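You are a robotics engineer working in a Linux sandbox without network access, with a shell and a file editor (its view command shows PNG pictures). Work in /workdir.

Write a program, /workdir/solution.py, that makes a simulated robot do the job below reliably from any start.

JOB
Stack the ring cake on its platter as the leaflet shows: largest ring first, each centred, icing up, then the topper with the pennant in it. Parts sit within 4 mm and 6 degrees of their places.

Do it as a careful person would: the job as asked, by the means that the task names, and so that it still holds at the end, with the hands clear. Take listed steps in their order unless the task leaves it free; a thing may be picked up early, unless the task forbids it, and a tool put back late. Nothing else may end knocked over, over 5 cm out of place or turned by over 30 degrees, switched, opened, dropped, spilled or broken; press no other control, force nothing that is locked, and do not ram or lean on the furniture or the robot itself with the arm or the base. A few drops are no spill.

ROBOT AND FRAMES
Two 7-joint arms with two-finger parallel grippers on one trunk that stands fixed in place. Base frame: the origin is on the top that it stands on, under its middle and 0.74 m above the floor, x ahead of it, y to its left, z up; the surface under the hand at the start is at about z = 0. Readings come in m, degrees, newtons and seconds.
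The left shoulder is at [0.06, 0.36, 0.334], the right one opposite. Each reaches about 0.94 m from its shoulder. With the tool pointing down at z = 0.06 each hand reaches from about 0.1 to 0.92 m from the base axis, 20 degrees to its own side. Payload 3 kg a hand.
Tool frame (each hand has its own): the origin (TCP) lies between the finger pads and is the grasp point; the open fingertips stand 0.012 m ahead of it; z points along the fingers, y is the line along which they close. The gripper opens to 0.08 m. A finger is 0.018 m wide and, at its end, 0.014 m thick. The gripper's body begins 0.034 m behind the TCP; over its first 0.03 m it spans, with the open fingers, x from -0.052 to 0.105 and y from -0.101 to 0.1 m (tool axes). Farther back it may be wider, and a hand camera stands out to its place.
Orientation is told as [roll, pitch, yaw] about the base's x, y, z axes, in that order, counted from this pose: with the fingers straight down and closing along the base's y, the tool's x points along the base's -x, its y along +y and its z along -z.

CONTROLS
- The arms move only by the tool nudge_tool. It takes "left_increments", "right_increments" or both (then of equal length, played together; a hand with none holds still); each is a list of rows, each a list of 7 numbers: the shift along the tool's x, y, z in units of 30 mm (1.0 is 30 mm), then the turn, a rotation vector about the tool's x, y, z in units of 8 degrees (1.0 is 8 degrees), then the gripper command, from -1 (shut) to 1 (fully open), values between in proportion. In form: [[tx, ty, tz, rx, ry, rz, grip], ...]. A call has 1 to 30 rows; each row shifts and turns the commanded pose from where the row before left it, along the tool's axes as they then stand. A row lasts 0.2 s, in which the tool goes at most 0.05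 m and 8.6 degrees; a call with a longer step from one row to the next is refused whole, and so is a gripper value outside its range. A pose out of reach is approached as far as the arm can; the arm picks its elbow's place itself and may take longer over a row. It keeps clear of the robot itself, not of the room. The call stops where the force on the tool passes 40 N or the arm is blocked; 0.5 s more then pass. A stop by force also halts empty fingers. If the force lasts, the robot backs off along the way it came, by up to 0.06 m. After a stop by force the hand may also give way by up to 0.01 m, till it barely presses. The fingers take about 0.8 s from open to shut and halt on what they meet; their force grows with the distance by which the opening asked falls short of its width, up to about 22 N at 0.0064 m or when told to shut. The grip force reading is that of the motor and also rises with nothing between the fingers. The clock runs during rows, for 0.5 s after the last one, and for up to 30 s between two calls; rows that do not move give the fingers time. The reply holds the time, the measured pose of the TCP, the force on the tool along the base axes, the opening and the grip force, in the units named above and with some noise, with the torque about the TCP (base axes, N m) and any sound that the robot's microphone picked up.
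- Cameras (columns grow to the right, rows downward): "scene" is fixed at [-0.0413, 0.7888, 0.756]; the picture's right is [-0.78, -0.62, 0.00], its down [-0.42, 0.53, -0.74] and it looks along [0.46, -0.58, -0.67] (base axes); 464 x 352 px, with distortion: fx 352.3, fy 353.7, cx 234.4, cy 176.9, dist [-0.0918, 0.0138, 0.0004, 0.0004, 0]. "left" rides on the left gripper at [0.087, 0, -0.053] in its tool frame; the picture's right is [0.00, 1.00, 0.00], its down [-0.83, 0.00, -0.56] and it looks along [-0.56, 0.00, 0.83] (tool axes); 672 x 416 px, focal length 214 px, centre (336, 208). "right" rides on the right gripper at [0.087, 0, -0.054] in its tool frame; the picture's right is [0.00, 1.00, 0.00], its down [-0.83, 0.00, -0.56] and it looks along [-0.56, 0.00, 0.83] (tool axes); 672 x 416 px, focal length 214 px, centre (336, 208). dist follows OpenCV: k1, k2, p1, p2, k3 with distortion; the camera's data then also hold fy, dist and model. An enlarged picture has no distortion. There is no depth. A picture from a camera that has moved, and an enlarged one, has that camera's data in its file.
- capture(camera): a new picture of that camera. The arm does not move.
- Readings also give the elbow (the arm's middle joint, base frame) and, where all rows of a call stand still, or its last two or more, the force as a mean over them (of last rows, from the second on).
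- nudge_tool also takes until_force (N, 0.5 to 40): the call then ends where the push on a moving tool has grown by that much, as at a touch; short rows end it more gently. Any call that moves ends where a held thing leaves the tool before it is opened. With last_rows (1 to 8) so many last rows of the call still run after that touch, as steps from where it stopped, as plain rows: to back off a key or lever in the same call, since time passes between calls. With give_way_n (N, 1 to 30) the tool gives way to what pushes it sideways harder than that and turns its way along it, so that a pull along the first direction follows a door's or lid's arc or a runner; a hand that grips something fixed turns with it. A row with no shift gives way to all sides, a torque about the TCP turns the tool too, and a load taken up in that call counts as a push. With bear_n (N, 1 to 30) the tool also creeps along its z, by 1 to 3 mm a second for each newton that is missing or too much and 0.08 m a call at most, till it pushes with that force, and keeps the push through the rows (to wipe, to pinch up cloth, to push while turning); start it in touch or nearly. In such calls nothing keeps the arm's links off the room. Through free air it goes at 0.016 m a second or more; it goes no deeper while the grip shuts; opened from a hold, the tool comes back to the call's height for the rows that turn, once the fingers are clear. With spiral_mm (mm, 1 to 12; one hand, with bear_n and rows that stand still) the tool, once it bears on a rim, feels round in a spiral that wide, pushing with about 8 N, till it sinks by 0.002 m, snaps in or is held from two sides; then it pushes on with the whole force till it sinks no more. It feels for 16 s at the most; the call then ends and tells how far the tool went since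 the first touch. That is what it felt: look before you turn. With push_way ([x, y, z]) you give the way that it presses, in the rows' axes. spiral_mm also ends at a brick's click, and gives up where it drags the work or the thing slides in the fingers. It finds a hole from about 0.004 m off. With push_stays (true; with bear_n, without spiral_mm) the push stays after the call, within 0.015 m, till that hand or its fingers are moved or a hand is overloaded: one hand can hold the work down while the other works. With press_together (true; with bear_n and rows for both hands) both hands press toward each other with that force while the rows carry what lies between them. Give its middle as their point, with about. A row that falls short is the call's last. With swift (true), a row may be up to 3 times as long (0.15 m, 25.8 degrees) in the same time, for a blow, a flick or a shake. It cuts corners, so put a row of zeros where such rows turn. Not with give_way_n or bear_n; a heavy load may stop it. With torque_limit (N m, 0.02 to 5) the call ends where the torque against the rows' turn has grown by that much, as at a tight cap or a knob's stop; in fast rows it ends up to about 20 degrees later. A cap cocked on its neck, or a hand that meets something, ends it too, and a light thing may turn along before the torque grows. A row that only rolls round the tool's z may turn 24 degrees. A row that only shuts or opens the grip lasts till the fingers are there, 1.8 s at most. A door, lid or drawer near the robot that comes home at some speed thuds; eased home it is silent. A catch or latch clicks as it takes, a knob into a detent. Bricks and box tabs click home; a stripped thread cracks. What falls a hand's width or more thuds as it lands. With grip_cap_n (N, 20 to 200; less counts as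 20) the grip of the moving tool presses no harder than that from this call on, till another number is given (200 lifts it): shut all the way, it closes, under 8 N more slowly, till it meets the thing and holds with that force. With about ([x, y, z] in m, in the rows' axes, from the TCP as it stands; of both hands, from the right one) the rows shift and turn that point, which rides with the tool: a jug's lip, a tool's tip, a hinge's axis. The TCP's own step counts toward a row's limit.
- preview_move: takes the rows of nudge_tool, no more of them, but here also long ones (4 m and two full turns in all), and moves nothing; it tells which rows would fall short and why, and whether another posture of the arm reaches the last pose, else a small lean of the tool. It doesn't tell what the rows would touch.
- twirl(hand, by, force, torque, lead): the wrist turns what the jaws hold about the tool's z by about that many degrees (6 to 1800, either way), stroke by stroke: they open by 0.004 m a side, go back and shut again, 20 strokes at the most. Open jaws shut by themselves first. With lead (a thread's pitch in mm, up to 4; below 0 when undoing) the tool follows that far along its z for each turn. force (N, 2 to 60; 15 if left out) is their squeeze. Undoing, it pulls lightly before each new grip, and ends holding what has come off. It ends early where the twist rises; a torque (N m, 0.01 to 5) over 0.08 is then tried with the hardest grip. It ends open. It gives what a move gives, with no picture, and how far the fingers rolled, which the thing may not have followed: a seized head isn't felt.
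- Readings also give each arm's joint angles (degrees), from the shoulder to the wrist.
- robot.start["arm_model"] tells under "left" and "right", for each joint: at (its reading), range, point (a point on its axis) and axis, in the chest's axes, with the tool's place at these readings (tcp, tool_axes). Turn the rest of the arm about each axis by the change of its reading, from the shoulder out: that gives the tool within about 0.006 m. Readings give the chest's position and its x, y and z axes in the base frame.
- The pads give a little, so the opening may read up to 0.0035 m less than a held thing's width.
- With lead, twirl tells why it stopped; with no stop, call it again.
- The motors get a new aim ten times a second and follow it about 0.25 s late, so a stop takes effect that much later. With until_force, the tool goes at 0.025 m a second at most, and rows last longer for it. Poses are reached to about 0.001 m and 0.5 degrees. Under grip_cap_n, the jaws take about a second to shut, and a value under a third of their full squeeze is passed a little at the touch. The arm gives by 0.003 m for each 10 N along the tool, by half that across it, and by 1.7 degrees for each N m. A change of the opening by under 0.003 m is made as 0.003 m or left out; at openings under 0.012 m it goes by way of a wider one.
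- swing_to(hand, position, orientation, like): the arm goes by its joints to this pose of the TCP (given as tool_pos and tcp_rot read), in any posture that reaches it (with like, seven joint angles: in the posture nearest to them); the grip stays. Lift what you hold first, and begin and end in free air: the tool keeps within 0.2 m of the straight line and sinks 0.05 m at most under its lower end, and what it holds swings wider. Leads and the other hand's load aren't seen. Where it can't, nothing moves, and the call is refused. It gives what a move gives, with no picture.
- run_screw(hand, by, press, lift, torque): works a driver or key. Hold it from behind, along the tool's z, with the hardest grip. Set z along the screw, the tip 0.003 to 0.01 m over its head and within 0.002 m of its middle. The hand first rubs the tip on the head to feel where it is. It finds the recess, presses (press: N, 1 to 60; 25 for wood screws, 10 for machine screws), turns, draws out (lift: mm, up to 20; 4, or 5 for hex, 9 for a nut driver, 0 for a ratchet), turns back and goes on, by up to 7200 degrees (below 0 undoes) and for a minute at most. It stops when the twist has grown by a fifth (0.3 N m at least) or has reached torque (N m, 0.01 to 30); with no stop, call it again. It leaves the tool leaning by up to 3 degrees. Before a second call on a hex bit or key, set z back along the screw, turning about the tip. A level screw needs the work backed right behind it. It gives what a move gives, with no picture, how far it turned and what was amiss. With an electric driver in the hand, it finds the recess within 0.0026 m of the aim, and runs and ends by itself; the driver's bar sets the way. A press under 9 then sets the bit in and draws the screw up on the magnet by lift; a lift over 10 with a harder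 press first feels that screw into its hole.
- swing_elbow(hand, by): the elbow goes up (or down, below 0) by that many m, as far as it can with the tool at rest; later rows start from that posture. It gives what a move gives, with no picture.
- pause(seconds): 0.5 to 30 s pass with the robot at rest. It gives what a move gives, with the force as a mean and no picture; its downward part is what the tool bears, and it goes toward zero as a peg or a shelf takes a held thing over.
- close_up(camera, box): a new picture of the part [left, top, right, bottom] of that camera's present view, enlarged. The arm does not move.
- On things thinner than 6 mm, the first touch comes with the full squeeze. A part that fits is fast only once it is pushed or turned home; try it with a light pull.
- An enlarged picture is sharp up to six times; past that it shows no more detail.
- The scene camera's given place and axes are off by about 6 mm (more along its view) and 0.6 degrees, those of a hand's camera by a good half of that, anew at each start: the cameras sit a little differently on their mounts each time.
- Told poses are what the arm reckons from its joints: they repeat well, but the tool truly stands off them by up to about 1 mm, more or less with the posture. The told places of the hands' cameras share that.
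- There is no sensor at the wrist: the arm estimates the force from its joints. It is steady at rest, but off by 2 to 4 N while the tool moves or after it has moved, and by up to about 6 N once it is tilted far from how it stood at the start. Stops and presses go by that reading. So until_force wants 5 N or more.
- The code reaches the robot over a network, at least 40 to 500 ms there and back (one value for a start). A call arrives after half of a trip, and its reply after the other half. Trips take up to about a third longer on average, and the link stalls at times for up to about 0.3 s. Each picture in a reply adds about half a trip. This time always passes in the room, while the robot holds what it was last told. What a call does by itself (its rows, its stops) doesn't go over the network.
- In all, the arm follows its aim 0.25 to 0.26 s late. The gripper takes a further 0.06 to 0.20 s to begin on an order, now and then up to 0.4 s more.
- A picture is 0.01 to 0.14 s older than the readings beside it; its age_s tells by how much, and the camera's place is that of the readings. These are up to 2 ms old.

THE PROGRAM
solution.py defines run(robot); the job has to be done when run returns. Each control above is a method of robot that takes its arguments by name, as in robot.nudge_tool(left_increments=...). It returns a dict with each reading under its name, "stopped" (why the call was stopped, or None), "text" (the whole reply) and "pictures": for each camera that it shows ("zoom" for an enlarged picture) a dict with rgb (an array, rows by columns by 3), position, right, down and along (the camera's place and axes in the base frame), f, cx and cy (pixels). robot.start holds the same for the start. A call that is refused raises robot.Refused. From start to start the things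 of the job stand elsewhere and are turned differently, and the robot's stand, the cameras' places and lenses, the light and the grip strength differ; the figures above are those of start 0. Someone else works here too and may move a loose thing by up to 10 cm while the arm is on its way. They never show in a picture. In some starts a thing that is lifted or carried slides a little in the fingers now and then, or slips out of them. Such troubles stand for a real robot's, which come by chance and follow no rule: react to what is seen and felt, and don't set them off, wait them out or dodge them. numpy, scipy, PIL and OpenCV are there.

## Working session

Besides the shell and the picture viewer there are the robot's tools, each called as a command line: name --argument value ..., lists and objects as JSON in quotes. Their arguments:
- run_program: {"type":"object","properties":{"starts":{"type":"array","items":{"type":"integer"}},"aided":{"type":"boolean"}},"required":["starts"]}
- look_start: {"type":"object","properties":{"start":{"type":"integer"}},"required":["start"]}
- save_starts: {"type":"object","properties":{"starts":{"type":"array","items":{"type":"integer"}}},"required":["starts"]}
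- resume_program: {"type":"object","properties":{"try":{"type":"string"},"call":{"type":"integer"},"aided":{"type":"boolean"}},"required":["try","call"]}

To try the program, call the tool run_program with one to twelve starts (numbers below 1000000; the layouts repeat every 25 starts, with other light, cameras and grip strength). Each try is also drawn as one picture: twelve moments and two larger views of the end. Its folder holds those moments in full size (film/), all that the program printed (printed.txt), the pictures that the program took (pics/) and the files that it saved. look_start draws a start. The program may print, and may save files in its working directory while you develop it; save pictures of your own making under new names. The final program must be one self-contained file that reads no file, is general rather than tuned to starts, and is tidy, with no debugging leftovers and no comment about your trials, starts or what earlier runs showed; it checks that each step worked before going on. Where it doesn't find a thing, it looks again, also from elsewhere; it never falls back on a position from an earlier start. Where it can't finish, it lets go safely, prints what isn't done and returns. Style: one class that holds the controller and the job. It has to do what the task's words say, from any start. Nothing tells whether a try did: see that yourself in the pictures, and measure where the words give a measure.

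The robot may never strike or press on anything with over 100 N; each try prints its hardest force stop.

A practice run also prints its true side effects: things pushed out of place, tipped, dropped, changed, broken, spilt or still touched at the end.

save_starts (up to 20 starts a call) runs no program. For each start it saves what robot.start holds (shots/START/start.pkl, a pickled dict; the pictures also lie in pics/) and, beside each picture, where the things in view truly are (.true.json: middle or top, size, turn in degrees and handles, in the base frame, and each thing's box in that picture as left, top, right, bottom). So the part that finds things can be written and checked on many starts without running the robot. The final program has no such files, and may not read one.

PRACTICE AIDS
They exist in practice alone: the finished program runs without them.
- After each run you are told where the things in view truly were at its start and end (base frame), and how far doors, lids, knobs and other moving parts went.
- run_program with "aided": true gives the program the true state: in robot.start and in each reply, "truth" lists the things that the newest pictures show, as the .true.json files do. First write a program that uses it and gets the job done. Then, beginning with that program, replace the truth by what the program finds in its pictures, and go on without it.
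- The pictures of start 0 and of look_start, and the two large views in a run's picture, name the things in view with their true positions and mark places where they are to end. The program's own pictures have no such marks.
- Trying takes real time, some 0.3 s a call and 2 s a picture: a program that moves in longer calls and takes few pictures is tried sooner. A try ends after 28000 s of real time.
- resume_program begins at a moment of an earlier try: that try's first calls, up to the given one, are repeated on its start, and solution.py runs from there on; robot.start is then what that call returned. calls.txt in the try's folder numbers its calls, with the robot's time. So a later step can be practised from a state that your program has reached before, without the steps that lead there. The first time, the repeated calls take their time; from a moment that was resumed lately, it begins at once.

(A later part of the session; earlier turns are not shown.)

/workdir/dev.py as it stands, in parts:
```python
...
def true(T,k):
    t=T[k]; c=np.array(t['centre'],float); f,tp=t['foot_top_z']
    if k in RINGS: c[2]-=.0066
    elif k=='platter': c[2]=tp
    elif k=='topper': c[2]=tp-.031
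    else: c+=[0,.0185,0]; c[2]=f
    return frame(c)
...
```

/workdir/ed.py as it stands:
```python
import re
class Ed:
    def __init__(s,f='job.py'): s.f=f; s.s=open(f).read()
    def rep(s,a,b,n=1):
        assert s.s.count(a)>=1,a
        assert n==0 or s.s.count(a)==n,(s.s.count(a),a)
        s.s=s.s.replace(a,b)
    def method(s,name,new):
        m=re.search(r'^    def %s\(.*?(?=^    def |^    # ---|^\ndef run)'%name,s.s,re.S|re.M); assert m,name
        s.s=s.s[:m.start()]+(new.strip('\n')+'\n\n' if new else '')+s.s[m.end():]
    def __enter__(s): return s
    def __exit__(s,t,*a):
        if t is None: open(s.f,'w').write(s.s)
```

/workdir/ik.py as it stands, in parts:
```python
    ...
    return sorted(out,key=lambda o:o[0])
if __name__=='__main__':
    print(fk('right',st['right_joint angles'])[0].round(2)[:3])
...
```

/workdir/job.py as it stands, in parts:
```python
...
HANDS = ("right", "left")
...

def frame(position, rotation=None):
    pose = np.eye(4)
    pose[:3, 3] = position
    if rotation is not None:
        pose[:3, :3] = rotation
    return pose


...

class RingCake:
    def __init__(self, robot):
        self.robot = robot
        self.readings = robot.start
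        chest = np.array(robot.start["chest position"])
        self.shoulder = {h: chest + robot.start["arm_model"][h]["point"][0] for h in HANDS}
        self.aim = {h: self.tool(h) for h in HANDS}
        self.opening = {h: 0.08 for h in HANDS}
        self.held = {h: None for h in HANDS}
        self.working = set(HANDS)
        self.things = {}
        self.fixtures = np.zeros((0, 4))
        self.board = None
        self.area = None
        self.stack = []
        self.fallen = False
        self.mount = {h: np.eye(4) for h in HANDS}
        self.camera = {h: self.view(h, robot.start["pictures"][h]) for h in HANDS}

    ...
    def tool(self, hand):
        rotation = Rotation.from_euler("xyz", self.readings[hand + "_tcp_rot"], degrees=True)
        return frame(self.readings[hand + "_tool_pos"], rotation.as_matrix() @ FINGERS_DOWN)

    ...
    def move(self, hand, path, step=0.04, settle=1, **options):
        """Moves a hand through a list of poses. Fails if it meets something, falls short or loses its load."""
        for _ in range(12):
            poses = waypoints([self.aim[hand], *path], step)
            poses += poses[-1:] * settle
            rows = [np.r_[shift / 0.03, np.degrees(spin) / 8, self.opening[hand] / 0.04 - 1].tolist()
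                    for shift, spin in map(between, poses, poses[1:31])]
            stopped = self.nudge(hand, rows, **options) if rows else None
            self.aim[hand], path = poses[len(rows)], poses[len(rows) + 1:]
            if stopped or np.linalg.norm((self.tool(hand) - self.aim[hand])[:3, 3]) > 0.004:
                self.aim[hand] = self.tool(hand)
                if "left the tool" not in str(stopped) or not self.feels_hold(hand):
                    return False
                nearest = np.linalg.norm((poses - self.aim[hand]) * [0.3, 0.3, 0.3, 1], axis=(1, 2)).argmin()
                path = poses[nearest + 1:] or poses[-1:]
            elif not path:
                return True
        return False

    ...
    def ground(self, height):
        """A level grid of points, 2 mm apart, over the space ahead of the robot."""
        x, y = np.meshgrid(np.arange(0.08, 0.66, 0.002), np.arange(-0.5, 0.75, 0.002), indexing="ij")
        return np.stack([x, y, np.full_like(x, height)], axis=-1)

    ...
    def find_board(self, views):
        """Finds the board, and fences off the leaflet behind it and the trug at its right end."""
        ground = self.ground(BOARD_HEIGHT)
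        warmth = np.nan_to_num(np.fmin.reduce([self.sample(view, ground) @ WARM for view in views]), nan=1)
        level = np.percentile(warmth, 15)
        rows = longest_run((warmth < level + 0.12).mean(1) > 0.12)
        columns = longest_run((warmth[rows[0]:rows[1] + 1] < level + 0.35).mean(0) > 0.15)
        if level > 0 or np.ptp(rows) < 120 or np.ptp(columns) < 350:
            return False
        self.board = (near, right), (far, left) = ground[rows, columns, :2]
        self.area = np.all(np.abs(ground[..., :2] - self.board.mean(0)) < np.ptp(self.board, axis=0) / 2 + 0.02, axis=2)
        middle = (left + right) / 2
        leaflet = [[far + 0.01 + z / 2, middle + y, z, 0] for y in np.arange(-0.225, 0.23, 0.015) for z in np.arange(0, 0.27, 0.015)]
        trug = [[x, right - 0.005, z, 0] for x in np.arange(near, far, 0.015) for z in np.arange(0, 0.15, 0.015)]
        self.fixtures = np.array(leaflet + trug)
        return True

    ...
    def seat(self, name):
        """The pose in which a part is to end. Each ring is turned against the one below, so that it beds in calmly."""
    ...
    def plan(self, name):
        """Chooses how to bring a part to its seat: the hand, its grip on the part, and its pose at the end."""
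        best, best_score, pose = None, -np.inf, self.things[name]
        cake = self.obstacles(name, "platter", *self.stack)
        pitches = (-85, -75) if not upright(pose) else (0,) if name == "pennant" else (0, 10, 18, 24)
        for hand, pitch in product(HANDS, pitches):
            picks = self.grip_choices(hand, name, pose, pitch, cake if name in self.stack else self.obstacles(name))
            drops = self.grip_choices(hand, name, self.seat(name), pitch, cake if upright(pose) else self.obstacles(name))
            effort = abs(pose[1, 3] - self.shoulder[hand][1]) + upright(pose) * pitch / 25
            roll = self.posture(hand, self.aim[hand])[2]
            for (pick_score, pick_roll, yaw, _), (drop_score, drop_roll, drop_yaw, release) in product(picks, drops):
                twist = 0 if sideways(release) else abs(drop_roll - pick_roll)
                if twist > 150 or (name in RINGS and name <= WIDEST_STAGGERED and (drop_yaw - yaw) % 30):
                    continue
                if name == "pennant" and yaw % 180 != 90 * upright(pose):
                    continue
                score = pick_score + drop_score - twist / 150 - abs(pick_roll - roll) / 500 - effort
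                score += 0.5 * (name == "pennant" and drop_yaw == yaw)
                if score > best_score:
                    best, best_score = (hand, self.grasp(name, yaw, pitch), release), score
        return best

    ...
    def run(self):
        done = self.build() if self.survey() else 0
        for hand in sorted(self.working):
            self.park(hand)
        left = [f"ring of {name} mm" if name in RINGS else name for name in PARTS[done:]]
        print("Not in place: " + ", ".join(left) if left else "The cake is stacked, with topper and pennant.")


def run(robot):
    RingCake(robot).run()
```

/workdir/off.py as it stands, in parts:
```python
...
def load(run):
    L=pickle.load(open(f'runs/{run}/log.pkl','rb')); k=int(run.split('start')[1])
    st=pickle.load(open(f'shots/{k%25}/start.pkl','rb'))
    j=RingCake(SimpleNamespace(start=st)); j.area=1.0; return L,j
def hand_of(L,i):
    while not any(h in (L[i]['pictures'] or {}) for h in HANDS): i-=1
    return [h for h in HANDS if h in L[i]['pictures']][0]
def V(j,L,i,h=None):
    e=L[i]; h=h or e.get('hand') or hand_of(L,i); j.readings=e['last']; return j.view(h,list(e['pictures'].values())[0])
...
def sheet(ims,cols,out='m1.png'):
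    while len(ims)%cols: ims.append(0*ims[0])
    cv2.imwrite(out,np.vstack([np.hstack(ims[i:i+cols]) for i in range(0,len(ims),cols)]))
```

```bash
cd /workdir && for s in 15 19 21 22; do echo "== $s"; sed -n '/INJECT pennant/,$p' runs/031_start$s/out.txt | grep -v "see platter\|see topper\|check topper\|^   !\|see pennant [01].[0-9]* FALLEN.*[0-9] $" | sed 's/FALLEN mid//; s/pennant //' | cut -c1-125 | (if [ $s = 15 ]; then tail -n +14; else cat; fi) | head -24; done; grep -h "^END" runs/031_start{18,21,22}/out.txt
```

```text
== 15
   SPOT True 0.80  [0.366, 0.097, 0.047] tilt 1 head -132 | [0.381, 0.11, 0.007] tilt 89 yaw -49.0 370
   check FAIL 49.5,-92.7,-169.0 true 81.0,-71.5,-25.0 89 592.9
PLAN ('right', ([0.349, 0.106, 0.075], 150, 1), ([0.3, 0.2, 0.244], 90, 0)) 592.9 370
   see 0.02  [0.366, 0.097, 0.047] tilt 1 head -132 | [0.381, 0.11, 0.007] tilt 89 yaw -49.0 FAIL
   SPOT True 0.93  [0.38, 0.11, 0.007] tilt 91 head -139 | [0.381, 0.11, 0.007] tilt 89 yaw -49.0 380
   SPOT True 0.92  [0.381, 0.11, 0.009] tilt 89 head -138 | [0.381, 0.11, 0.007] tilt 89 yaw -49.0 388
   check FAIL 99.7,-47.5,-164.9 true 81.0,-71.5,-25.0 89 622.6
PLAN None 622.6 388
DETOUR ('right', ([0.394, 0.143, 0.02], 162, 12), ([0.363, -0.055, 0.02], 25, 12)) 622.6 388
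   SHORT 3.9 [1.0, -1.1, 1.8]
   grip 0.0 0.0 17.9 z 0.0223 FAIL
   SPOT True 0.97  [0.368, 0.107, 0.007] tilt 91 head -142 | [0.369, 0.108, 0.007] tilt 89 yaw -53.0 406
   SPOT True 0.93  [0.368, 0.108, 0.01] tilt 88 head -142 | [0.369, 0.108, 0.007] tilt 89 yaw -53.0 414
   check FAIL 90.0,-51.5,-164.4 true 69.0,-73.5,-25.0 89 670.1
PLAN None 670.1 414
DETOUR None 670.1 414
Not in place: pennant
END 150:0,0 140:1,0 130:0,-2 120:-1,1 110:1,0 100:0,0 90:-1,1 80:1,1 70:0,-1 60:0,-1 50:-1,0 topper:-1,0 pennant:69,-74/89 68
== 19
   INJECT [0.394, 0.2304, 0.2004] call 385
   LOST [0.3939, 0.2309, 0.2401] 726.3
   SPOT True 0.77  [0.362, 0.177, 0.047] tilt 0 head -134 | [0.376, 0.186, 0.021] tilt 88 yaw -48.0 403
   check FAIL 42.4,-74.5,-169.0 true 76.0,-45.5,-19.0 88 738.8
PLAN None 753.8 409
Not in place: pennant
END 150:1,1 140:0,0 130:0,0 120:0,1 110:1,0 100:0,2 90:1,2 80:2,2 70:1,0 60:1,1 50:1,2 topper:1,2 pennant:76,-46/88 761.5
== 21
   INJECT [0.3662, 0.2368, 0.2477] call 309
   LOST [0.3664, 0.237, 0.2871] 466.8
   SPOT True 0.89  [0.508, 0.089, 0.009] tilt 89 head -91 | [0.374, 0.185, 0.018] tilt 90 yaw -31.0 327
   SPOT True 0.65  [0.51, 0.085, 0.007] tilt 90 head -90 | [0.374, 0.185, 0.018] tilt 90 yaw -31.0 335
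   check FAIL 227.8,-124.3,-166.2 true 74.0,-46.5,-23.0 90 489.5
PLAN None 504.8 341
DETOUR None 504.8 341
Not in place: pennant
END 150:1,-1 140:1,1 130:-1,0 120:0,1 110:0,-1 100:-1,1 90:0,0 80:1,2 70:1,-1 60:1,0 50:1,1 topper:1,2 pennant:74,-47/90 513.
== 22
   INJECT [0.4711, 0.2116, 0.1324] call 341
   LOST [0.4714, 0.2118, 0.1725] 599.7
   SPOT True 0.91  [0.455, 0.143, 0.046] tilt 0 head -60 | [0.439, 0.113, 0.007] tilt 89 yaw -35.0 359
   check FAIL 136.1,-107.9,-169.0 true 139.0,-118.5,-25.0 89 612.3
PLAN ('right', ([0.437, 0.143, 0.075], 0, 0), ([0.3, 0.251, 0.244], 20, 0)) 625.6 365
   see 0.00  [0.455, 0.143, 0.046] tilt 0 head -60 | [0.439, 0.113, 0.007] tilt 89 yaw -35.0 FAIL
   SPOT True 0.88  [0.456, 0.142, 0.047] tilt 1 head 83 | [0.439, 0.113, 0.007] tilt 89 yaw -35.0 373
   check FAIL 146.2,-94.3,-169.0 true 139.0,-118.5,-25.0 89 636.4
PLAN ('right', ([0.447, 0.159, 0.075], 120, 1), ([0.3, 0.251, 0.244], 90, 0)) 636.4 373
   see 0.00  [0.456, 0.142, 0.047] tilt 1 head 83 | [0.439, 0.113, 0.007] tilt 89 yaw -35.0 FAIL
   SPOT True 0.99  [0.439, 0.112, 0.008] tilt 90 head 55 | [0.439, 0.113, 0.007] tilt 89 yaw -35.0 383
   SPOT True 0.96  [0.44, 0.113, 0.008] tilt 90 head 56 | [0.439, 0.113, 0.007] tilt 89 yaw -35.0 391
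   check FAIL 100.1,-163.2,-165.4 true 139.0,-118.5,-25.0 89 669.8
PLAN ('right', ([0.426, 0.125, 0.018], 56, 5), ([0.306, 0.242, 0.218], 120, 85)) 669.8 391
   SHORT 3.6 [0.0, -0.8, 2.1]
   grip 0.0 0.0046 21.7 z 0.0192 
   sight 0.94 ('-0.8,0.8,20.9', [0.5, -0.9], '-0.4,0.5,0.2')
   sight 0.92 ('-0.9,-0.3,2.9', [0.7, 0.5], '-0.6,0.5,0.1')
   sight 0.90 ('0.1,0.3,2.7', [-1.0, 0.9], '-0.6,0.6,0.2')
   sight 0.69 ('-0.6,-0.6,-25.6', [2.6, 2.0], '0.1,-0.4,-0.2')
   check  -0.6,-0.4,0.4 true 18.0,30.5,146.0 4 731.7
The cake is stacked, with topper and pennant.
END 150:0,1 140:0,1 130:0,-1 120:-1,1 110:1,-1 100:0,1 90:0,2 80:1,1 70:1,-1 60:1,0 50:1,1 topper:1,1 pennant:18,31/4 745.8
END 150:1,2 140:1,0 130:0,0 120:0,1 110:0,0 100:0,1 90:1,2 80:1,1 70:1,0 60:1,0 50:1,1 topper:1,1 pennant:1,-2/4 519.1
END 150:1,-1 140:1,1 130:-1,0 120:0,1 110:0,-1 100:-1,1 90:0,0 80:1,2 70:1,-1 60:1,0 50:1,1 topper:1,2 pennant:74,-47/90 513.3
END 150:0,1 140:0,1 130:0,-1 120:-1,1 110:1,-1 100:0,1 90:0,2 80:1,1 70:1,-1 60:1,0 50:1,1 topper:1,1 pennant:18,31/4 745.8
```

```bash
cd /workdir && cat > t16.py <<'E'
import pickle,sys
L=pickle.load(open('runs/031_start16/log.pkl','rb'))
for i in range(208,220):
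    e=L[i]; print(i,e['m'],e['tag'],e['last']['time'],e['last']['left_tool_pos'],e['last']['left_gripper_width'],e['last']['left_gripper_force'],e['last']['left_wrist_force'],[(e['T'][k]['centre'],e['T'][k]['foot_top_z'],e['T'][k]['yaw'],e['T'][k]['tilt']) for k in (70,80)])
E
python3 t16.py | cut -c1-230; python3 - <<'E'
import pickle,json,glob
for k in range(25):
    T=json.load(open(glob.glob(f'/workdir/shots/{k}/pics/*scene.true.json')[0]))
    T=T if isinstance(T,list) else T.get('things',T)
    print(k,[(round(max(t['size'])*1000),t['yaw']) for t in T if t['name'].endswith('ring') and abs(t['yaw']+90)>.5],end='; ')
E
```

```text
208 capture pick 70 370.6 [0.4505, 0.3122, 0.0503] 0.08 0.0 [0.0, -0.4, -0.6] [([0.449, 0.314, 0.012], [0.005, 0.018], -73.0, 0), ([0.301, 0.201, 0.123], [0.116, 0.129], -75.0, 0)]
209 nudge_tool  372.2 [0.451, 0.3122, 0.044] 0.08 0.0 [-1.1, -1.1, 0.0] [([0.449, 0.314, 0.012], [0.005, 0.018], -73.0, 0), ([0.301, 0.201, 0.123], [0.116, 0.129], -75.0, 0)]
210 nudge_tool  374.8 [0.4502, 0.3124, 0.0199] 0.08 0.1 [-0.3, -0.6, 0.2] [([0.449, 0.314, 0.012], [0.005, 0.018], -73.0, 0), ([0.301, 0.201, 0.123], [0.116, 0.129], -75.0, 0)]
211 nudge_tool  376.4 [0.4501, 0.3124, 0.0198] 0.0653 1.2 [-0.5, -0.7, 0.5] [([0.449, 0.314, 0.012], [0.005, 0.018], -73.0, 0), ([0.301, 0.201, 0.123], [0.116, 0.129], -75.0, 0)]
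212 nudge_tool  378.1 [0.4499, 0.3126, 0.0498] 0.0653 1.6 [0.2, -0.3, -1.4] [([0.449, 0.314, 0.041], [0.035, 0.048], -73.0, 0), ([0.301, 0.201, 0.123], [0.116, 0.129], -75.0, 0)]
213 capture see_held 70 378.1 [0.4499, 0.3126, 0.0498] 0.0653 1.6 [0.2, -0.3, -1.4] [([0.449, 0.314, 0.041], [0.035, 0.048], -73.0, 0), ([0.301, 0.201, 0.123], [0.116, 0.129], -75.0, 0)]
214 nudge_tool  382.1 [0.2995, 0.199, 0.1564] 0.0653 1.5 [-1.5, -0.4, -1.3] [([0.299, 0.201, 0.148], [0.141, 0.155], -103.0, 0), ([0.301, 0.201, 0.123], [0.116, 0.129], -75.0, 0)]
215 capture carry 70 382.1 [0.2995, 0.199, 0.1564] 0.0653 1.5 [-1.5, -0.4, -1.3] [([0.299, 0.201, 0.148], [0.141, 0.155], -103.0, 0), ([0.301, 0.201, 0.123], [0.116, 0.129], -75.0, 0)]
216 nudge_tool  384.7 [0.3005, 0.1973, 0.1456] 0.0653 1.2 [-0.6, -1.4, 0.4] [([0.3, 0.199, 0.137], [0.13, 0.144], -103.0, 0), ([0.301, 0.201, 0.123], [0.116, 0.129], -75.0, 0)]
217 nudge_tool  386.3 [0.3005, 0.1973, 0.1455] 0.08 0.0 [-0.6, -1.4, 0.6] [([0.315, 0.204, 0.147], [0.121, 0.172], 175.0, 30), ([0.294, 0.203, 0.123], [0.116, 0.129], -66.0, 0)]
218 nudge_tool  387.9 [0.3, 0.1974, 0.1847] 0.08 0.1 [-1.2, -0.7, -0.5] [([0.317, 0.2, 0.136], [0.129, 0.142], 170.0, 0), ([0.294, 0.203, 0.123], [0.116, 0.129], -66.0, 0)]
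219 nudge_tool  389.4 [0.3, 0.1967, 0.3188] 0.08 0.0 [-2.0, -0.8, -1.1] [([0.317, 0.2, 0.136], [0.129, 0.142], 170.0, 0), ([0.294, 0.203, 0.123], [0.116, 0.129], -66.0, 0)]
0 [(90, 1.0)]; 1 [(90, 20.0), (70, -2.0)]; 2 [(70, 7.0)]; 3 [(90, -35.0)]; 4 [(130, 73.0), (90, -88.0)]; 5 [(70, 117.0), (60, 102.0)]; 6 []; 7 [(130, -79.0), (90, -117.0), (70, -172.0), (60, -93.0)]; 8 [(130, 89.0), (90, 179.0)]; 9 [(130, 178.0)]; 10 [(90, -75.0)]; 11 []; 12 [(60, 35.0)]; 13 [(60, -152.0)]; 14 [(130, -97.0)]; 15 [(90, -111.0), (60, -61.0)]; 16 [(70, -73.0)]; 17 [(90, -170.0)]; 18 []; 19 []; 20 []; 21 []; 22 []; 23 []; 24 []; 
```

```bash
cd /workdir && cat > crop.py <<'E'
from off import *
def crop(run,i,k,half=.06,size=330,c=None):
    L=LOG(run); e=L[i]; p=list(e['pictures'].values())[0]; c=np.array(e['T'][k]['centre'] if c is None else c)-p['position']; z=c@p['along']; u=np.array([c@p['right'],c@p['down']])/z*p['f']+[p['cx'],p['cy']]
    w=int(p['f']/z*half); im=cv2.getRectSubPix(p['rgb'],(2*w,2*w),tuple(map(float,u))); im=cv2.resize(im,(size,size),interpolation=cv2.INTER_CUBIC)[...,::-1].copy(); cv2.putText(im,f'{run[-7:]} {i}',(2,12),0,.4,(0,255,255)); return im
_c={}
def LOG(run):
    if run not in _c: _c[run]=pickle.load(open(f'runs/{run}/log.pkl','rb'))
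    return _c[run]
def restore(run,i):
    L=LOG(run); k=int(run.split('start')[1]); j=RingCake(SimpleNamespace(start=pickle.load(open(f'shots/{k%25}/start.pkl','rb'))))
    st=L[i]['state']
    for a in('things','held','mount','opening'): setattr(j,a,dict(st[a]))
    j.stack=list(st['stack']); j.board=st['board']; j.fixtures=st['fixtures']; j.working=set(st['working'])
    g=j.ground(0); j.area=np.all(np.abs(g[..., :2] - j.board.mean(0)) < np.ptp(j.board, axis=0) / 2 + 0.02, axis=2)
    v=V(j,L,i); j.aim={h:j.tool(h) for h in HANDS}
    return L,j,v
if __name__=='__main__':
    sheet([crop('031_start19',403,'pennant',.08),crop('031_start21',327,'pennant',.08),crop('031_start21',335,'pennant',.08),crop('031_start16',220,70,.1),crop('031_start20',310,'topper',.05),crop('031_start21',327,'pennant',.08,c=[.508,.089,.009])],3)
E
python3 crop.py; python3 -c "
from crop import *
for r in ('031_start19','031_start21'): print(LOG(r)[-1]['T']['pennant'])
print(LOG('031_start21')[-1]['T']['platter'])"
```

```text
{'name': 'cake pennant', 'centre': [0.376, 0.186, 0.021], 'size': [0.046, 0.009, 0.084], 'yaw': -48.0, 'tilt': 88, 'foot_top_z': [0.006, 0.036]}
{'name': 'cake pennant', 'centre': [0.374, 0.185, 0.018], 'size': [0.046, 0.009, 0.084], 'yaw': -31.0, 'tilt': 90, 'foot_top_z': [0.002, 0.034]}
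{'name': 'cake platter', 'centre': [0.3, 0.25, 0.015], 'size': [0.178, 0.178, 0.02], 'yaw': -90.0, 'tilt': 0, 'foot_top_z': [0.005, 0.025]}Traceback (most recent call last):
  File "/workdir/crop.py", line 18, in <module>
    sheet([crop('031_start19',403,'pennant',.08),crop('031_start21',327,'pennant',.08),crop('031_start21',335,'pennant',.08),crop('031_start16',220,70,.1),crop('031_start20',310,'topper',.05),crop('031_start21',327,'pennant',.08,c=[.508,.089,.009])],3)
                                                                                                                             ~~~~^^^^^^^^^^^^^^^^^^^^^^^^^
  File "/workdir/crop.py", line 3, in crop
    L=LOG(run); e=L[i]; p=list(e['pictures'].values())[0]; c=np.array(e['T'][k]['centre'] if c is None else c)-p['position']; z=c@p['along']; u=np.array([c@p['right'],c@p['down']])/z*p['f']+[p['cx'],p['cy']]
                          ~~~~~~~~~~~~~~~~~~~~~~~~~~~~^^^
IndexError: list index out of range
```

View /workdir/m1.png

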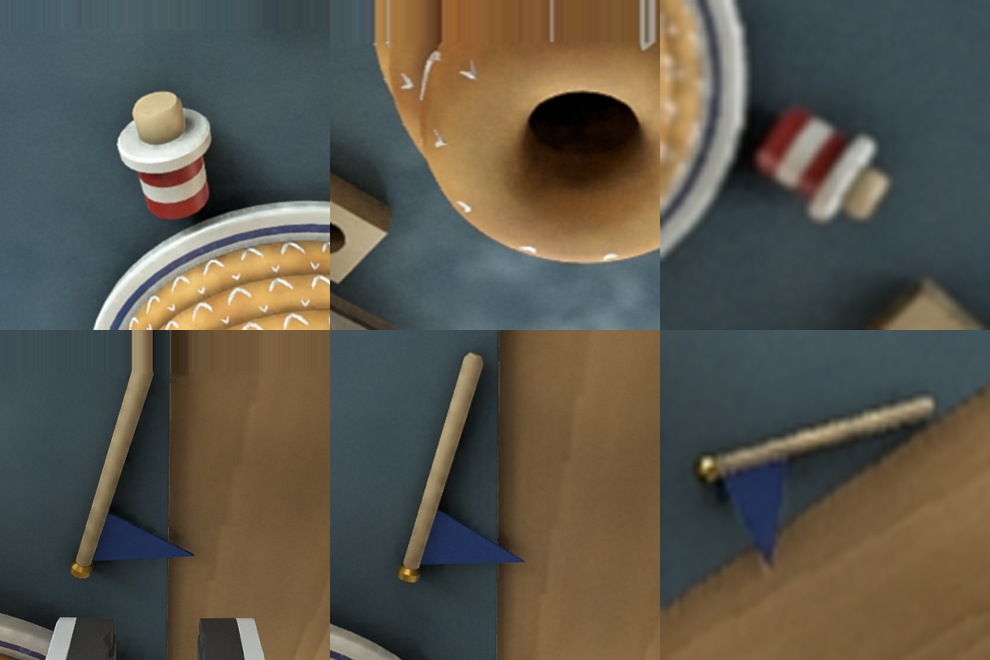

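```bash
cd /workdir && python3 - <<'E'
from ed import Ed
with Ed('crop.py') as e:
    e.rep("L=LOG(run); e=L[i]; p=list","L=LOG(run); i=near(L,i); e=L[i]; p=list")
    e.rep("_c={}","def near(L,i):\n    while 'state' not in L[i]: i-=1\n    return i\n_c={}")
    e.rep("    st=L[i]['state']","    i=near(L,i); st=L[i]['state']")
    e.rep("crop('031_start16',220,70,.1)","crop('031_start16',221,70,.1)")
E
python3 crop.py
```

```text
(no output)
```

View /workdir/m1.png

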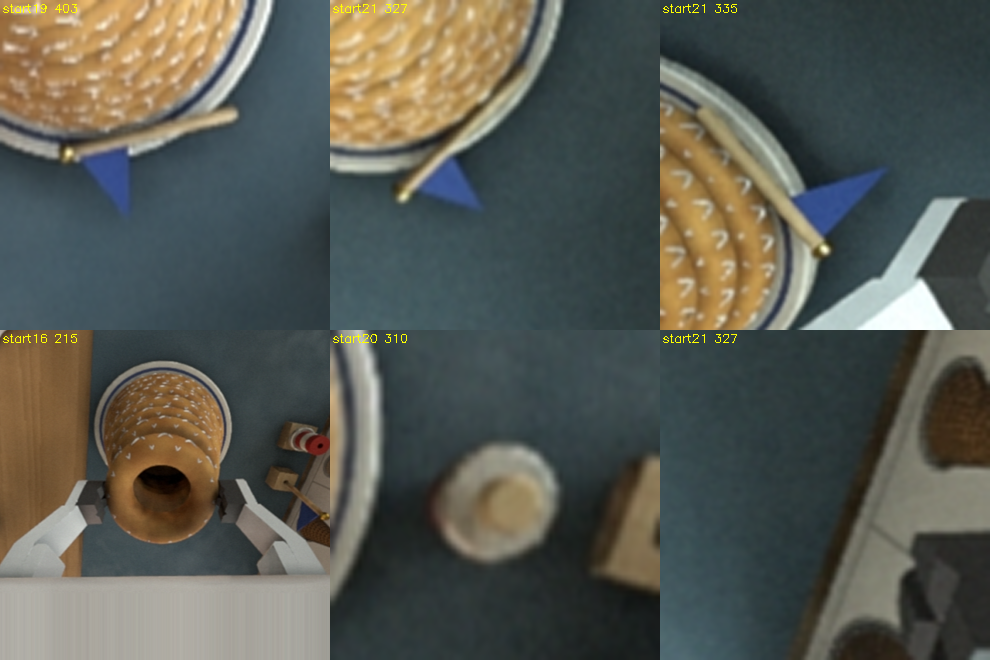

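```bash
cd /workdir && cat > t17.py <<'E'
from crop import *
import json,glob
def layout(k):
    T={}
    for f in glob.glob(f'/workdir/shots/{k}/pics/*.true.json'):
        J=json.load(open(f)); J=J if isinstance(J,list) else J.get('things',J)
        for t in J:
            n=t['name'].split()[-1]; n=int(round(max(t['size'])*100)*10) if n=='ring' else n
            T[n]=t
    j=RingCake(SimpleNamespace(start=pickle.load(open(f'shots/{k}/start.pkl','rb'))))
    j.things={n:true({'T':T},n) for n in (*PARTS,'platter') if n in T}; dy=T['platter']['centre'][1]-.25
    j.board=np.array([[.196,-.294+dy],[.524,.584+dy]]); (near,right),(far,left)=j.board; middle=(left+right)/2
    j.fixtures=np.array([[far + 0.01 + z / 2, middle + y, z, 0] for y in np.arange(-0.225, 0.23, 0.015) for z in np.arange(0, 0.27, 0.015)]+[[x, right - 0.005, z, 0] for x in np.arange(near, far, 0.015) for z in np.arange(0, 0.15, 0.015)]+[[.485,.275+dy,.005,.024],[.485,.209+dy,.01,.018]])
    return j,dy
if __name__=='__main__':
  for k in (17,0):
    j,dy=layout(k); base=dict(j.things); print('layout',k)
    for name in (130,90,60):
        j.stack=[r for r in RINGS if r>name]; j.things={n:base[n] for n in('platter','topper','pennant')}
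        for r in j.stack: j.things[r]=j.seat(r)
        rows=[]
        for x in np.arange(.215,.52,.03):
            row=''
            for y in np.arange(.57,-.29,-.03)+dy:
                if np.hypot(x-.3,y-.25-dy)<.089+name/2000 or min(np.hypot(x-.485,y-dy-np.array([.275,.209])))<.018+name/2000: row+=' '; continue
                j.things[name]=frame([x,y,.005]); p=j.plan(name); row+=p[0][0] if p else '#'
            rows.append(row)
        print(name); print('\n'.join(rows[::-1]))
E
time python3 t17.py
```

```text
layout 17
130
llllllll       rrrrrrrrrrrrr#
llllllll       lrrrrrrrrrrrr#
llllllll       rrrrrrrrrrrrr#
llllllll      rrrrrrrrrrrrrr#
lllllll        rrrrrrrrrrrrr#
lllllll         rrrrrrrrrrrr#
llllll          rrrrrrrrrrr##
llllll          rrrrrrrrrrr##
llllll          rrrrrrrrrrr##
ll##rr          rrrrrrrrrrl##
l###rrr        rrrrrrrrrlll##
90
llllllll      #rrrrrrrrrrrrrr
llllllll       lrrrrrrrrrrrr#
llllllll      lrrrrrrrrrrrrr#
lllllllllr   rrrrrrrrrrrrrrr#
llllllll      rrrrrrrrrrrrrr#
lllllll        rrrrrrrrrrrrr#
lllllll        rrrrrrrrrrrr##
lllllll         rrrrrrrrrrr##
lllllrr         rrrrrrrrrrr##
ll##rr#        rrrrrrrrrrrl##
l###rrr#       rrrrrrrrrlll##
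60
llllllll#     #rrrrrrrrrrrrrr
llllllllr     llrrrrrrrrrrrr#
lllllllll     lrrrrrrrrrrrrr#
lllllllllrrrrrrrrrrrrrrrrrrr#
lllllllll     rrrrrrrrrrrrrr#
llllllll      rrrrrrrrrrrrrr#
lllllll        rrrrrrrrrrrr##
llllllr        rrrrrrrrrrrr##
llllllr        rrrrrrrrrrrr##
ll##rr##       rrrrrrrrrrrl##
l###rrr#      rrrrrrrrrrlll##
layout 0
130
llllllll       rrrrrrrrrrrrr#
llllllll       lrrrrrrrrrrrr#
llllllll       rrrrrrrrrrrr##
llllllll      rrrrrrrrrrrrr##
lllllll        rrrrrrrrrrrr##
lllllll         rrrrrrrrrrr##
llllll          rrrrrrrrrrr##
llllll          rrrrrrrrrrr##
llllll          rrrrrrrrrrr##
llll##          rrrrrrrrrrr##
lll###r        rrrrrrrrrrrr##
90
llllllll      #rrrrrrrrrrrrrr
llllllll       lrrrrrrrrrrrr#
llllllll      lrrrrrrrrrrrr##
lllllllllr   rrrrrrrrrrrrrr##
llllllll      rrrrrrrrrrrrr##
lllllll        rrrrrrrrrrrr##
lllllll        rrrrrrrrrrrr##
lllllll         rrrrrrrrrrr##
llllll#         rrrrrrrrrrr##
llll###        rrrrrrrrrrrr##
lll###r#       rrrrrrrrrrrr##
60
llllllll#     #rrrrrrrrrrrrrr
llllllllr     lrrrrrrrrrrrrr#
lllllllll     lrrrrrrrrrrrr##
lllllllllrrrrrrrrrrrrrrrrrr##
llllllllr     rrrrrrrrrrrrr##
llllllll      rrrrrrrrrrrrr##
lllllll        rrrrrrrrrrrr##
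lllllll        rrrrrrrrrrrr##
llllll#        rrrrrrrrrrrr##
llll####       rrrrrrrrrrrr##
lll###r#      rrrrrrrrrrrrr##
real	4m6.605s
user	4m6.572s
sys	0m0.092s
```

```bash
cd /workdir && cat > t18.py <<'E'
from crop import *
ims=[]
for run in ('031_start17','031_start21'):
    L=LOG(run); I=[i for i,e in enumerate(L) if 'state' in e and e['hand']=='right'][:3]
    for i in (I[0],I[1]):
        p=L[i]['pictures']['right']; im=p['rgb'][...,::-1].copy(); dy=L[-1]['T']['platter']['centre'][1]-.25
        j=restore(run,I[2]+3)[1] if 0 else None
        def px(P): c=np.array(P)-p['position']; z=c@p['along']; return tuple((np.array([c@p['right'],c@p['down']])/z*p['f']+[p['cx'],p['cy']]).round().astype(int).tolist()),z
        for z,col in((.005,(0,255,0)),(.05,(0,255,255)),(.1,(255,0,255))):
            (a,za),(b,zb)=px([.2,-.3+dy,z]),px([.52,-.3+dy,z])
            if min(za,zb)>.01: cv2.line(im,a,b,col,1)
        ims.append(im); print(np.round(p['position'],2))
sheet(ims,2)
E
python3 t18.py; grep -h "trug\|basket" shots/*/pics/*.true.json | head -2 | cut -c1-100; python3 - <<'E'
import json,glob
seen={}
for f in glob.glob('/workdir/shots/*/pics/*.true.json'):
    J=json.load(open(f)); J=J if isinstance(J,list) else J.get('things',J)
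    for t in J: seen.setdefault(t['name'],t)
for n,t in seen.items():
    if 'ring' not in n or 'leaflet' in n: print(n,t['centre'],t['size'],t['yaw'],t.get('foot_top_z'))
E
```

```text
[ 0.36 -0.1   0.36]
[ 0.42 -0.2   0.23]
[ 0.36 -0.1   0.36]
[ 0.42 -0.16  0.23]
{"time_s": 0.0, "things": [{"name": "almond cake ring", "centre": [0.44, -0.205, 0.012], "size": [0.
{"time_s": 0.0, "things": [{"name": "almond cake ring", "centre": [0.44, -0.205, 0.012], "size": [0.
striped cake topper [0.485, 0.225, 0.029] [0.032, 0.032, 0.041] -90.0 [0.008, 0.049]
cake pennant [0.485, 0.14, 0.046] [0.046, 0.009, 0.084] -90.0 [0.004, 0.089]
ring cake leaflet [0.63, 0.095, 0.133] [0.42, 0.193, 0.265] -90.0 [0.0, 0.265]
cake platter [0.3, 0.2, 0.015] [0.178, 0.178, 0.02] -90.0 [0.005, 0.025]
pastry board [0.36, 0.095, 0.013] [0.88, 0.33, 0.025] -90.0 [0.0, 0.025]Traceback (most recent call last):
  File "<stdin>", line 7, in <module>
KeyError: 'size'
```

View /workdir/m1.png

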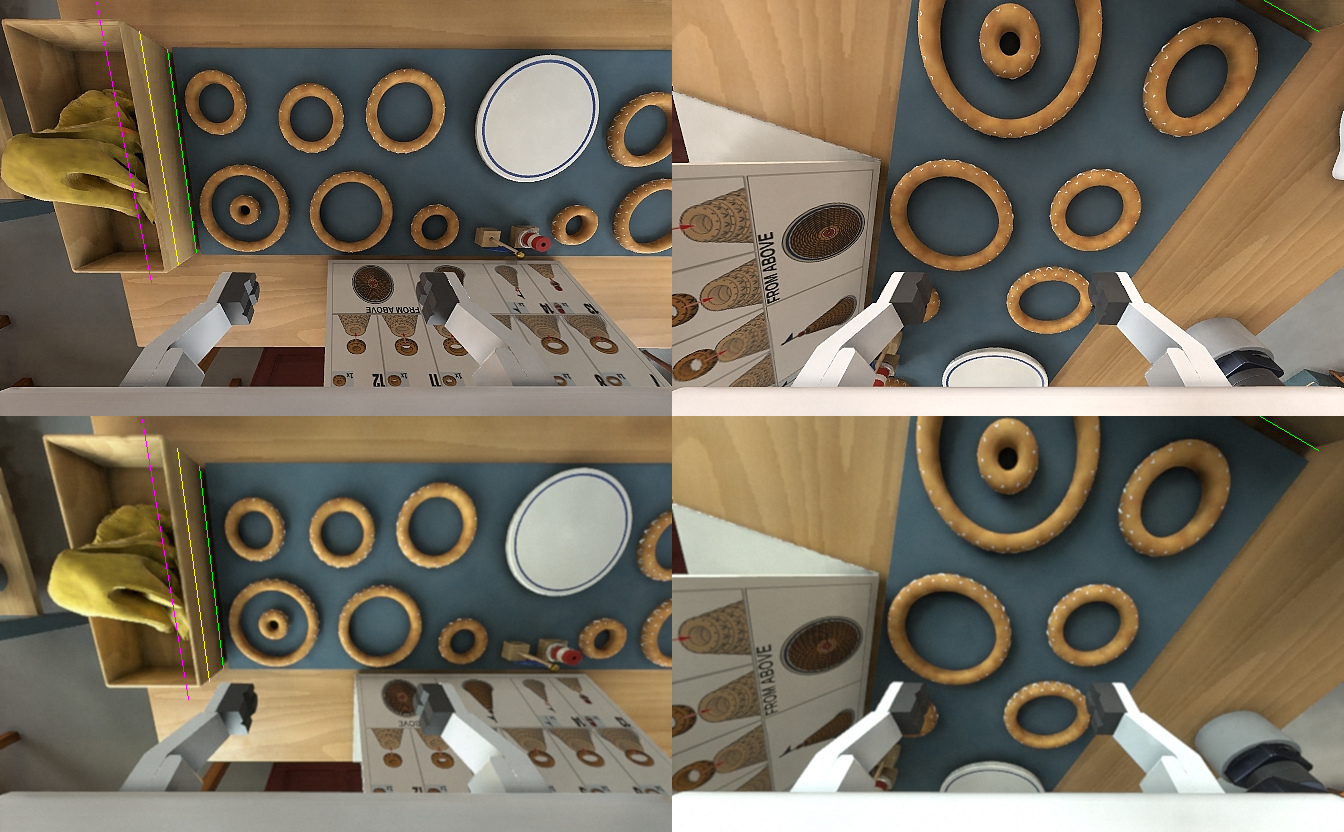

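```bash
cd /workdir && cat > e.py <<'E'
from ed import Ed
with Ed() as e:
    e.rep('''        self.board = (near, right), (far, left) = ground[rows, columns, :2]
''','''        self.board = ground[rows, columns, :2]
''')
    i=e.s.index('        middle = (left + right) / 2\n'); k=e.s.index('        return True\n',i)
    e.s=e.s[:i]+'        self.fixtures = fences(self.board)\n'+e.s[k:]
    e.rep('"""Finds the board, and fences off the leaflet behind it and the trug at its right end."""','"""Finds the board as the large cool-coloured patch on the table."""')
    e.rep('''

class RingCake:''','''

def fences(board):
    """Points that mark off the leaflet behind the board and the trug, with what is in it, at the board's right end."""
    (near, right), (far, left) = board
    leaflet = [[far + 0.01 + z / 2, (left + right) / 2 + y, z, 0]
               for y in np.arange(-0.225, 0.23, 0.015) for z in np.arange(0, 0.27, 0.015)]
    trug = [[x, right - out, z, 0] for x in np.arange(near - 0.015, far + 0.03, 0.015)
            for out, z in ((0.01, 0.02), (0.01, 0.035), (0.01, 0.05), (0.01, 0.065), (0.03, 0.07), (0.06, 0.08), (0.09, 0.085))]
    return np.array(leaflet + trug)


class RingCake:''')
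    e.rep('else (0, 10, 18, 24)','else (0, 10, 18, 24, 32, 40)')
with Ed('t17.py') as e:
    i=e.s.index('    j.fixtures='); k=e.s.index('\n',i)
    e.s=e.s[:i]+'    j.fixtures=np.vstack([fences(j.board),[[.485,.275+dy,.005,.024],[.485,.209+dy,.01,.018]]])'+e.s[k:]
    e.rep("for name in (130,90,60):","for name in (110,60):")
    e.rep("                j.things[name]=frame([x,y,.005]); p=j.plan(name); row+=p[0][0] if p else '#'","                if x>.28 and -.2<y-dy and np.hypot(x-.3,y-.25-dy)>.13+name/2000 and x<.49: row+='.'; continue\n                j.things[name]=frame([x,y,.005]); p=j.plan(name); row+=('#' if not p else p[0][0].upper() if p[1][2,2]>-.9 else p[0][0])")
E
python3 e.py; time python3 t17.py
```

```text
layout 17
110
lllllllL       rrrrrrrrrrrrrr
........       ...........rrr
........       ...........rrr
.......ll     rr..........rrr
......ll       r..........rrr
.....ll        rr.........rrr
.....ll         r.........rrR
.....l          r.........rrR
lllLLL          rrrrrrrrrrrRR
lLLLLLL         rrrrrrrrrRRRR
LLLLLLr        rrrrrrrrrRRRR#
60
llllllll#     #rrrrrrrrrrrrrr
.........     ............rrr
.........     ............rrr
........lrrrrr............rrr
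.......lL     r...........rrr
......lL      Lr..........rrr
......l        r..........rrR
......L        r..........rrR
lllLLLL        rrrrrrrrrrrrRR
lLLLLLL#       rrrrrrrrrrRRRR
LLLLLLr#      rrrrrrrrrrRRRR#
layout 0
110
llllllll       rrrrrrrrrrrrrr
........       ...........rrr
........       ...........rrr
.......ll     rr..........rrr
......ll       r..........rrr
.....ll        rr.........rrr
.....ll         r.........rrr
.....l          r.........rrR
lllllL          rrrrrrrrrrrrR
lllLLLL         rrrrrrrrrrrRR
llLLLLr        rrrrrrrrrrrRRR
60
lllllllL#     #rrrrrrrrrrrrrr
.........     ............rrr
.........     ............rrr
........lrrrrr............rrr
.......lL     r...........rrr
......lL      rr..........rrr
......l        r..........rrr
......L        r..........rrr
lllllLL        rrrrrrrrrrrrrR
lllLLLL#       rrrrrrrrrrrrRR
llLLLLr#      rrrrrrrrrrrrRRR
real	1m39.028s
user	1m39.148s
sys	0m0.052s
```

```bash
cd /workdir && cat > t19.py <<'E'
from crop import *
import glob,collections
G=collections.defaultdict(list)
for d in sorted(glob.glob('runs/'+sys.argv[1]+'_start*')):
    L=pickle.load(open(d+'/log.pkl','rb'))
    for i,e in enumerate(L[:-1]):
        k=e['held']
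        if e['m']=='nudge_tool' and k in RINGS and L[i+1]['m']=='nudge_tool':
            for h in HANDS:
                if abs(L[i+1]['last'][h+'_gripper_width']-e['last'][h+'_gripper_width'])>.005 and e['T'][k]['centre'][2]>.028 and abs(e['T'][k]['centre'][0]-.3)<.01 and e['last'][h+'_tool_pos'][2]<.2:
                    G[k].append(h[0]+'%.0f'%((e['T'][k]['centre'][2]-.0316-.013*RINGS.index(k))*1000))
for k in RINGS: print(k,' '.join(G[k]))
E
python3 t19.py 031; grep -h "^   held [0-9]" runs/031*/out.txt | awk '{print $3}' | sort -n | head -12 | tr '\n' ' '
```

```text
150 r1 r2 r2 r1 r2 r2 r1 r2
140 r2 r2 r1 r2 r2 r2 r2 r2
130 l1 l1 l1 l2 l1 l1 l1 l1
120 r1 r2 r2 r2 r2 r2 r1 r2
110 l2 l2 l2 l2 l2 l2 l2 l2
100 r2 r2 r2 r1 r2 r1 r1 r2
90 r2 r2 r2 r2 r3 l2 r3
80 r2 r2 r1 r0 r2 r2 r2 r2 r0
70 l1 l1 l1 l1 l2 l1 l1
60 l2 l1 l1 l1 l1 l1
50 r1 r1 r2 r1 r2 r1
0.67 0.72 0.74 0.77 0.79 0.79 0.80 0.81 0.81 0.81 0.82 0.83 
```

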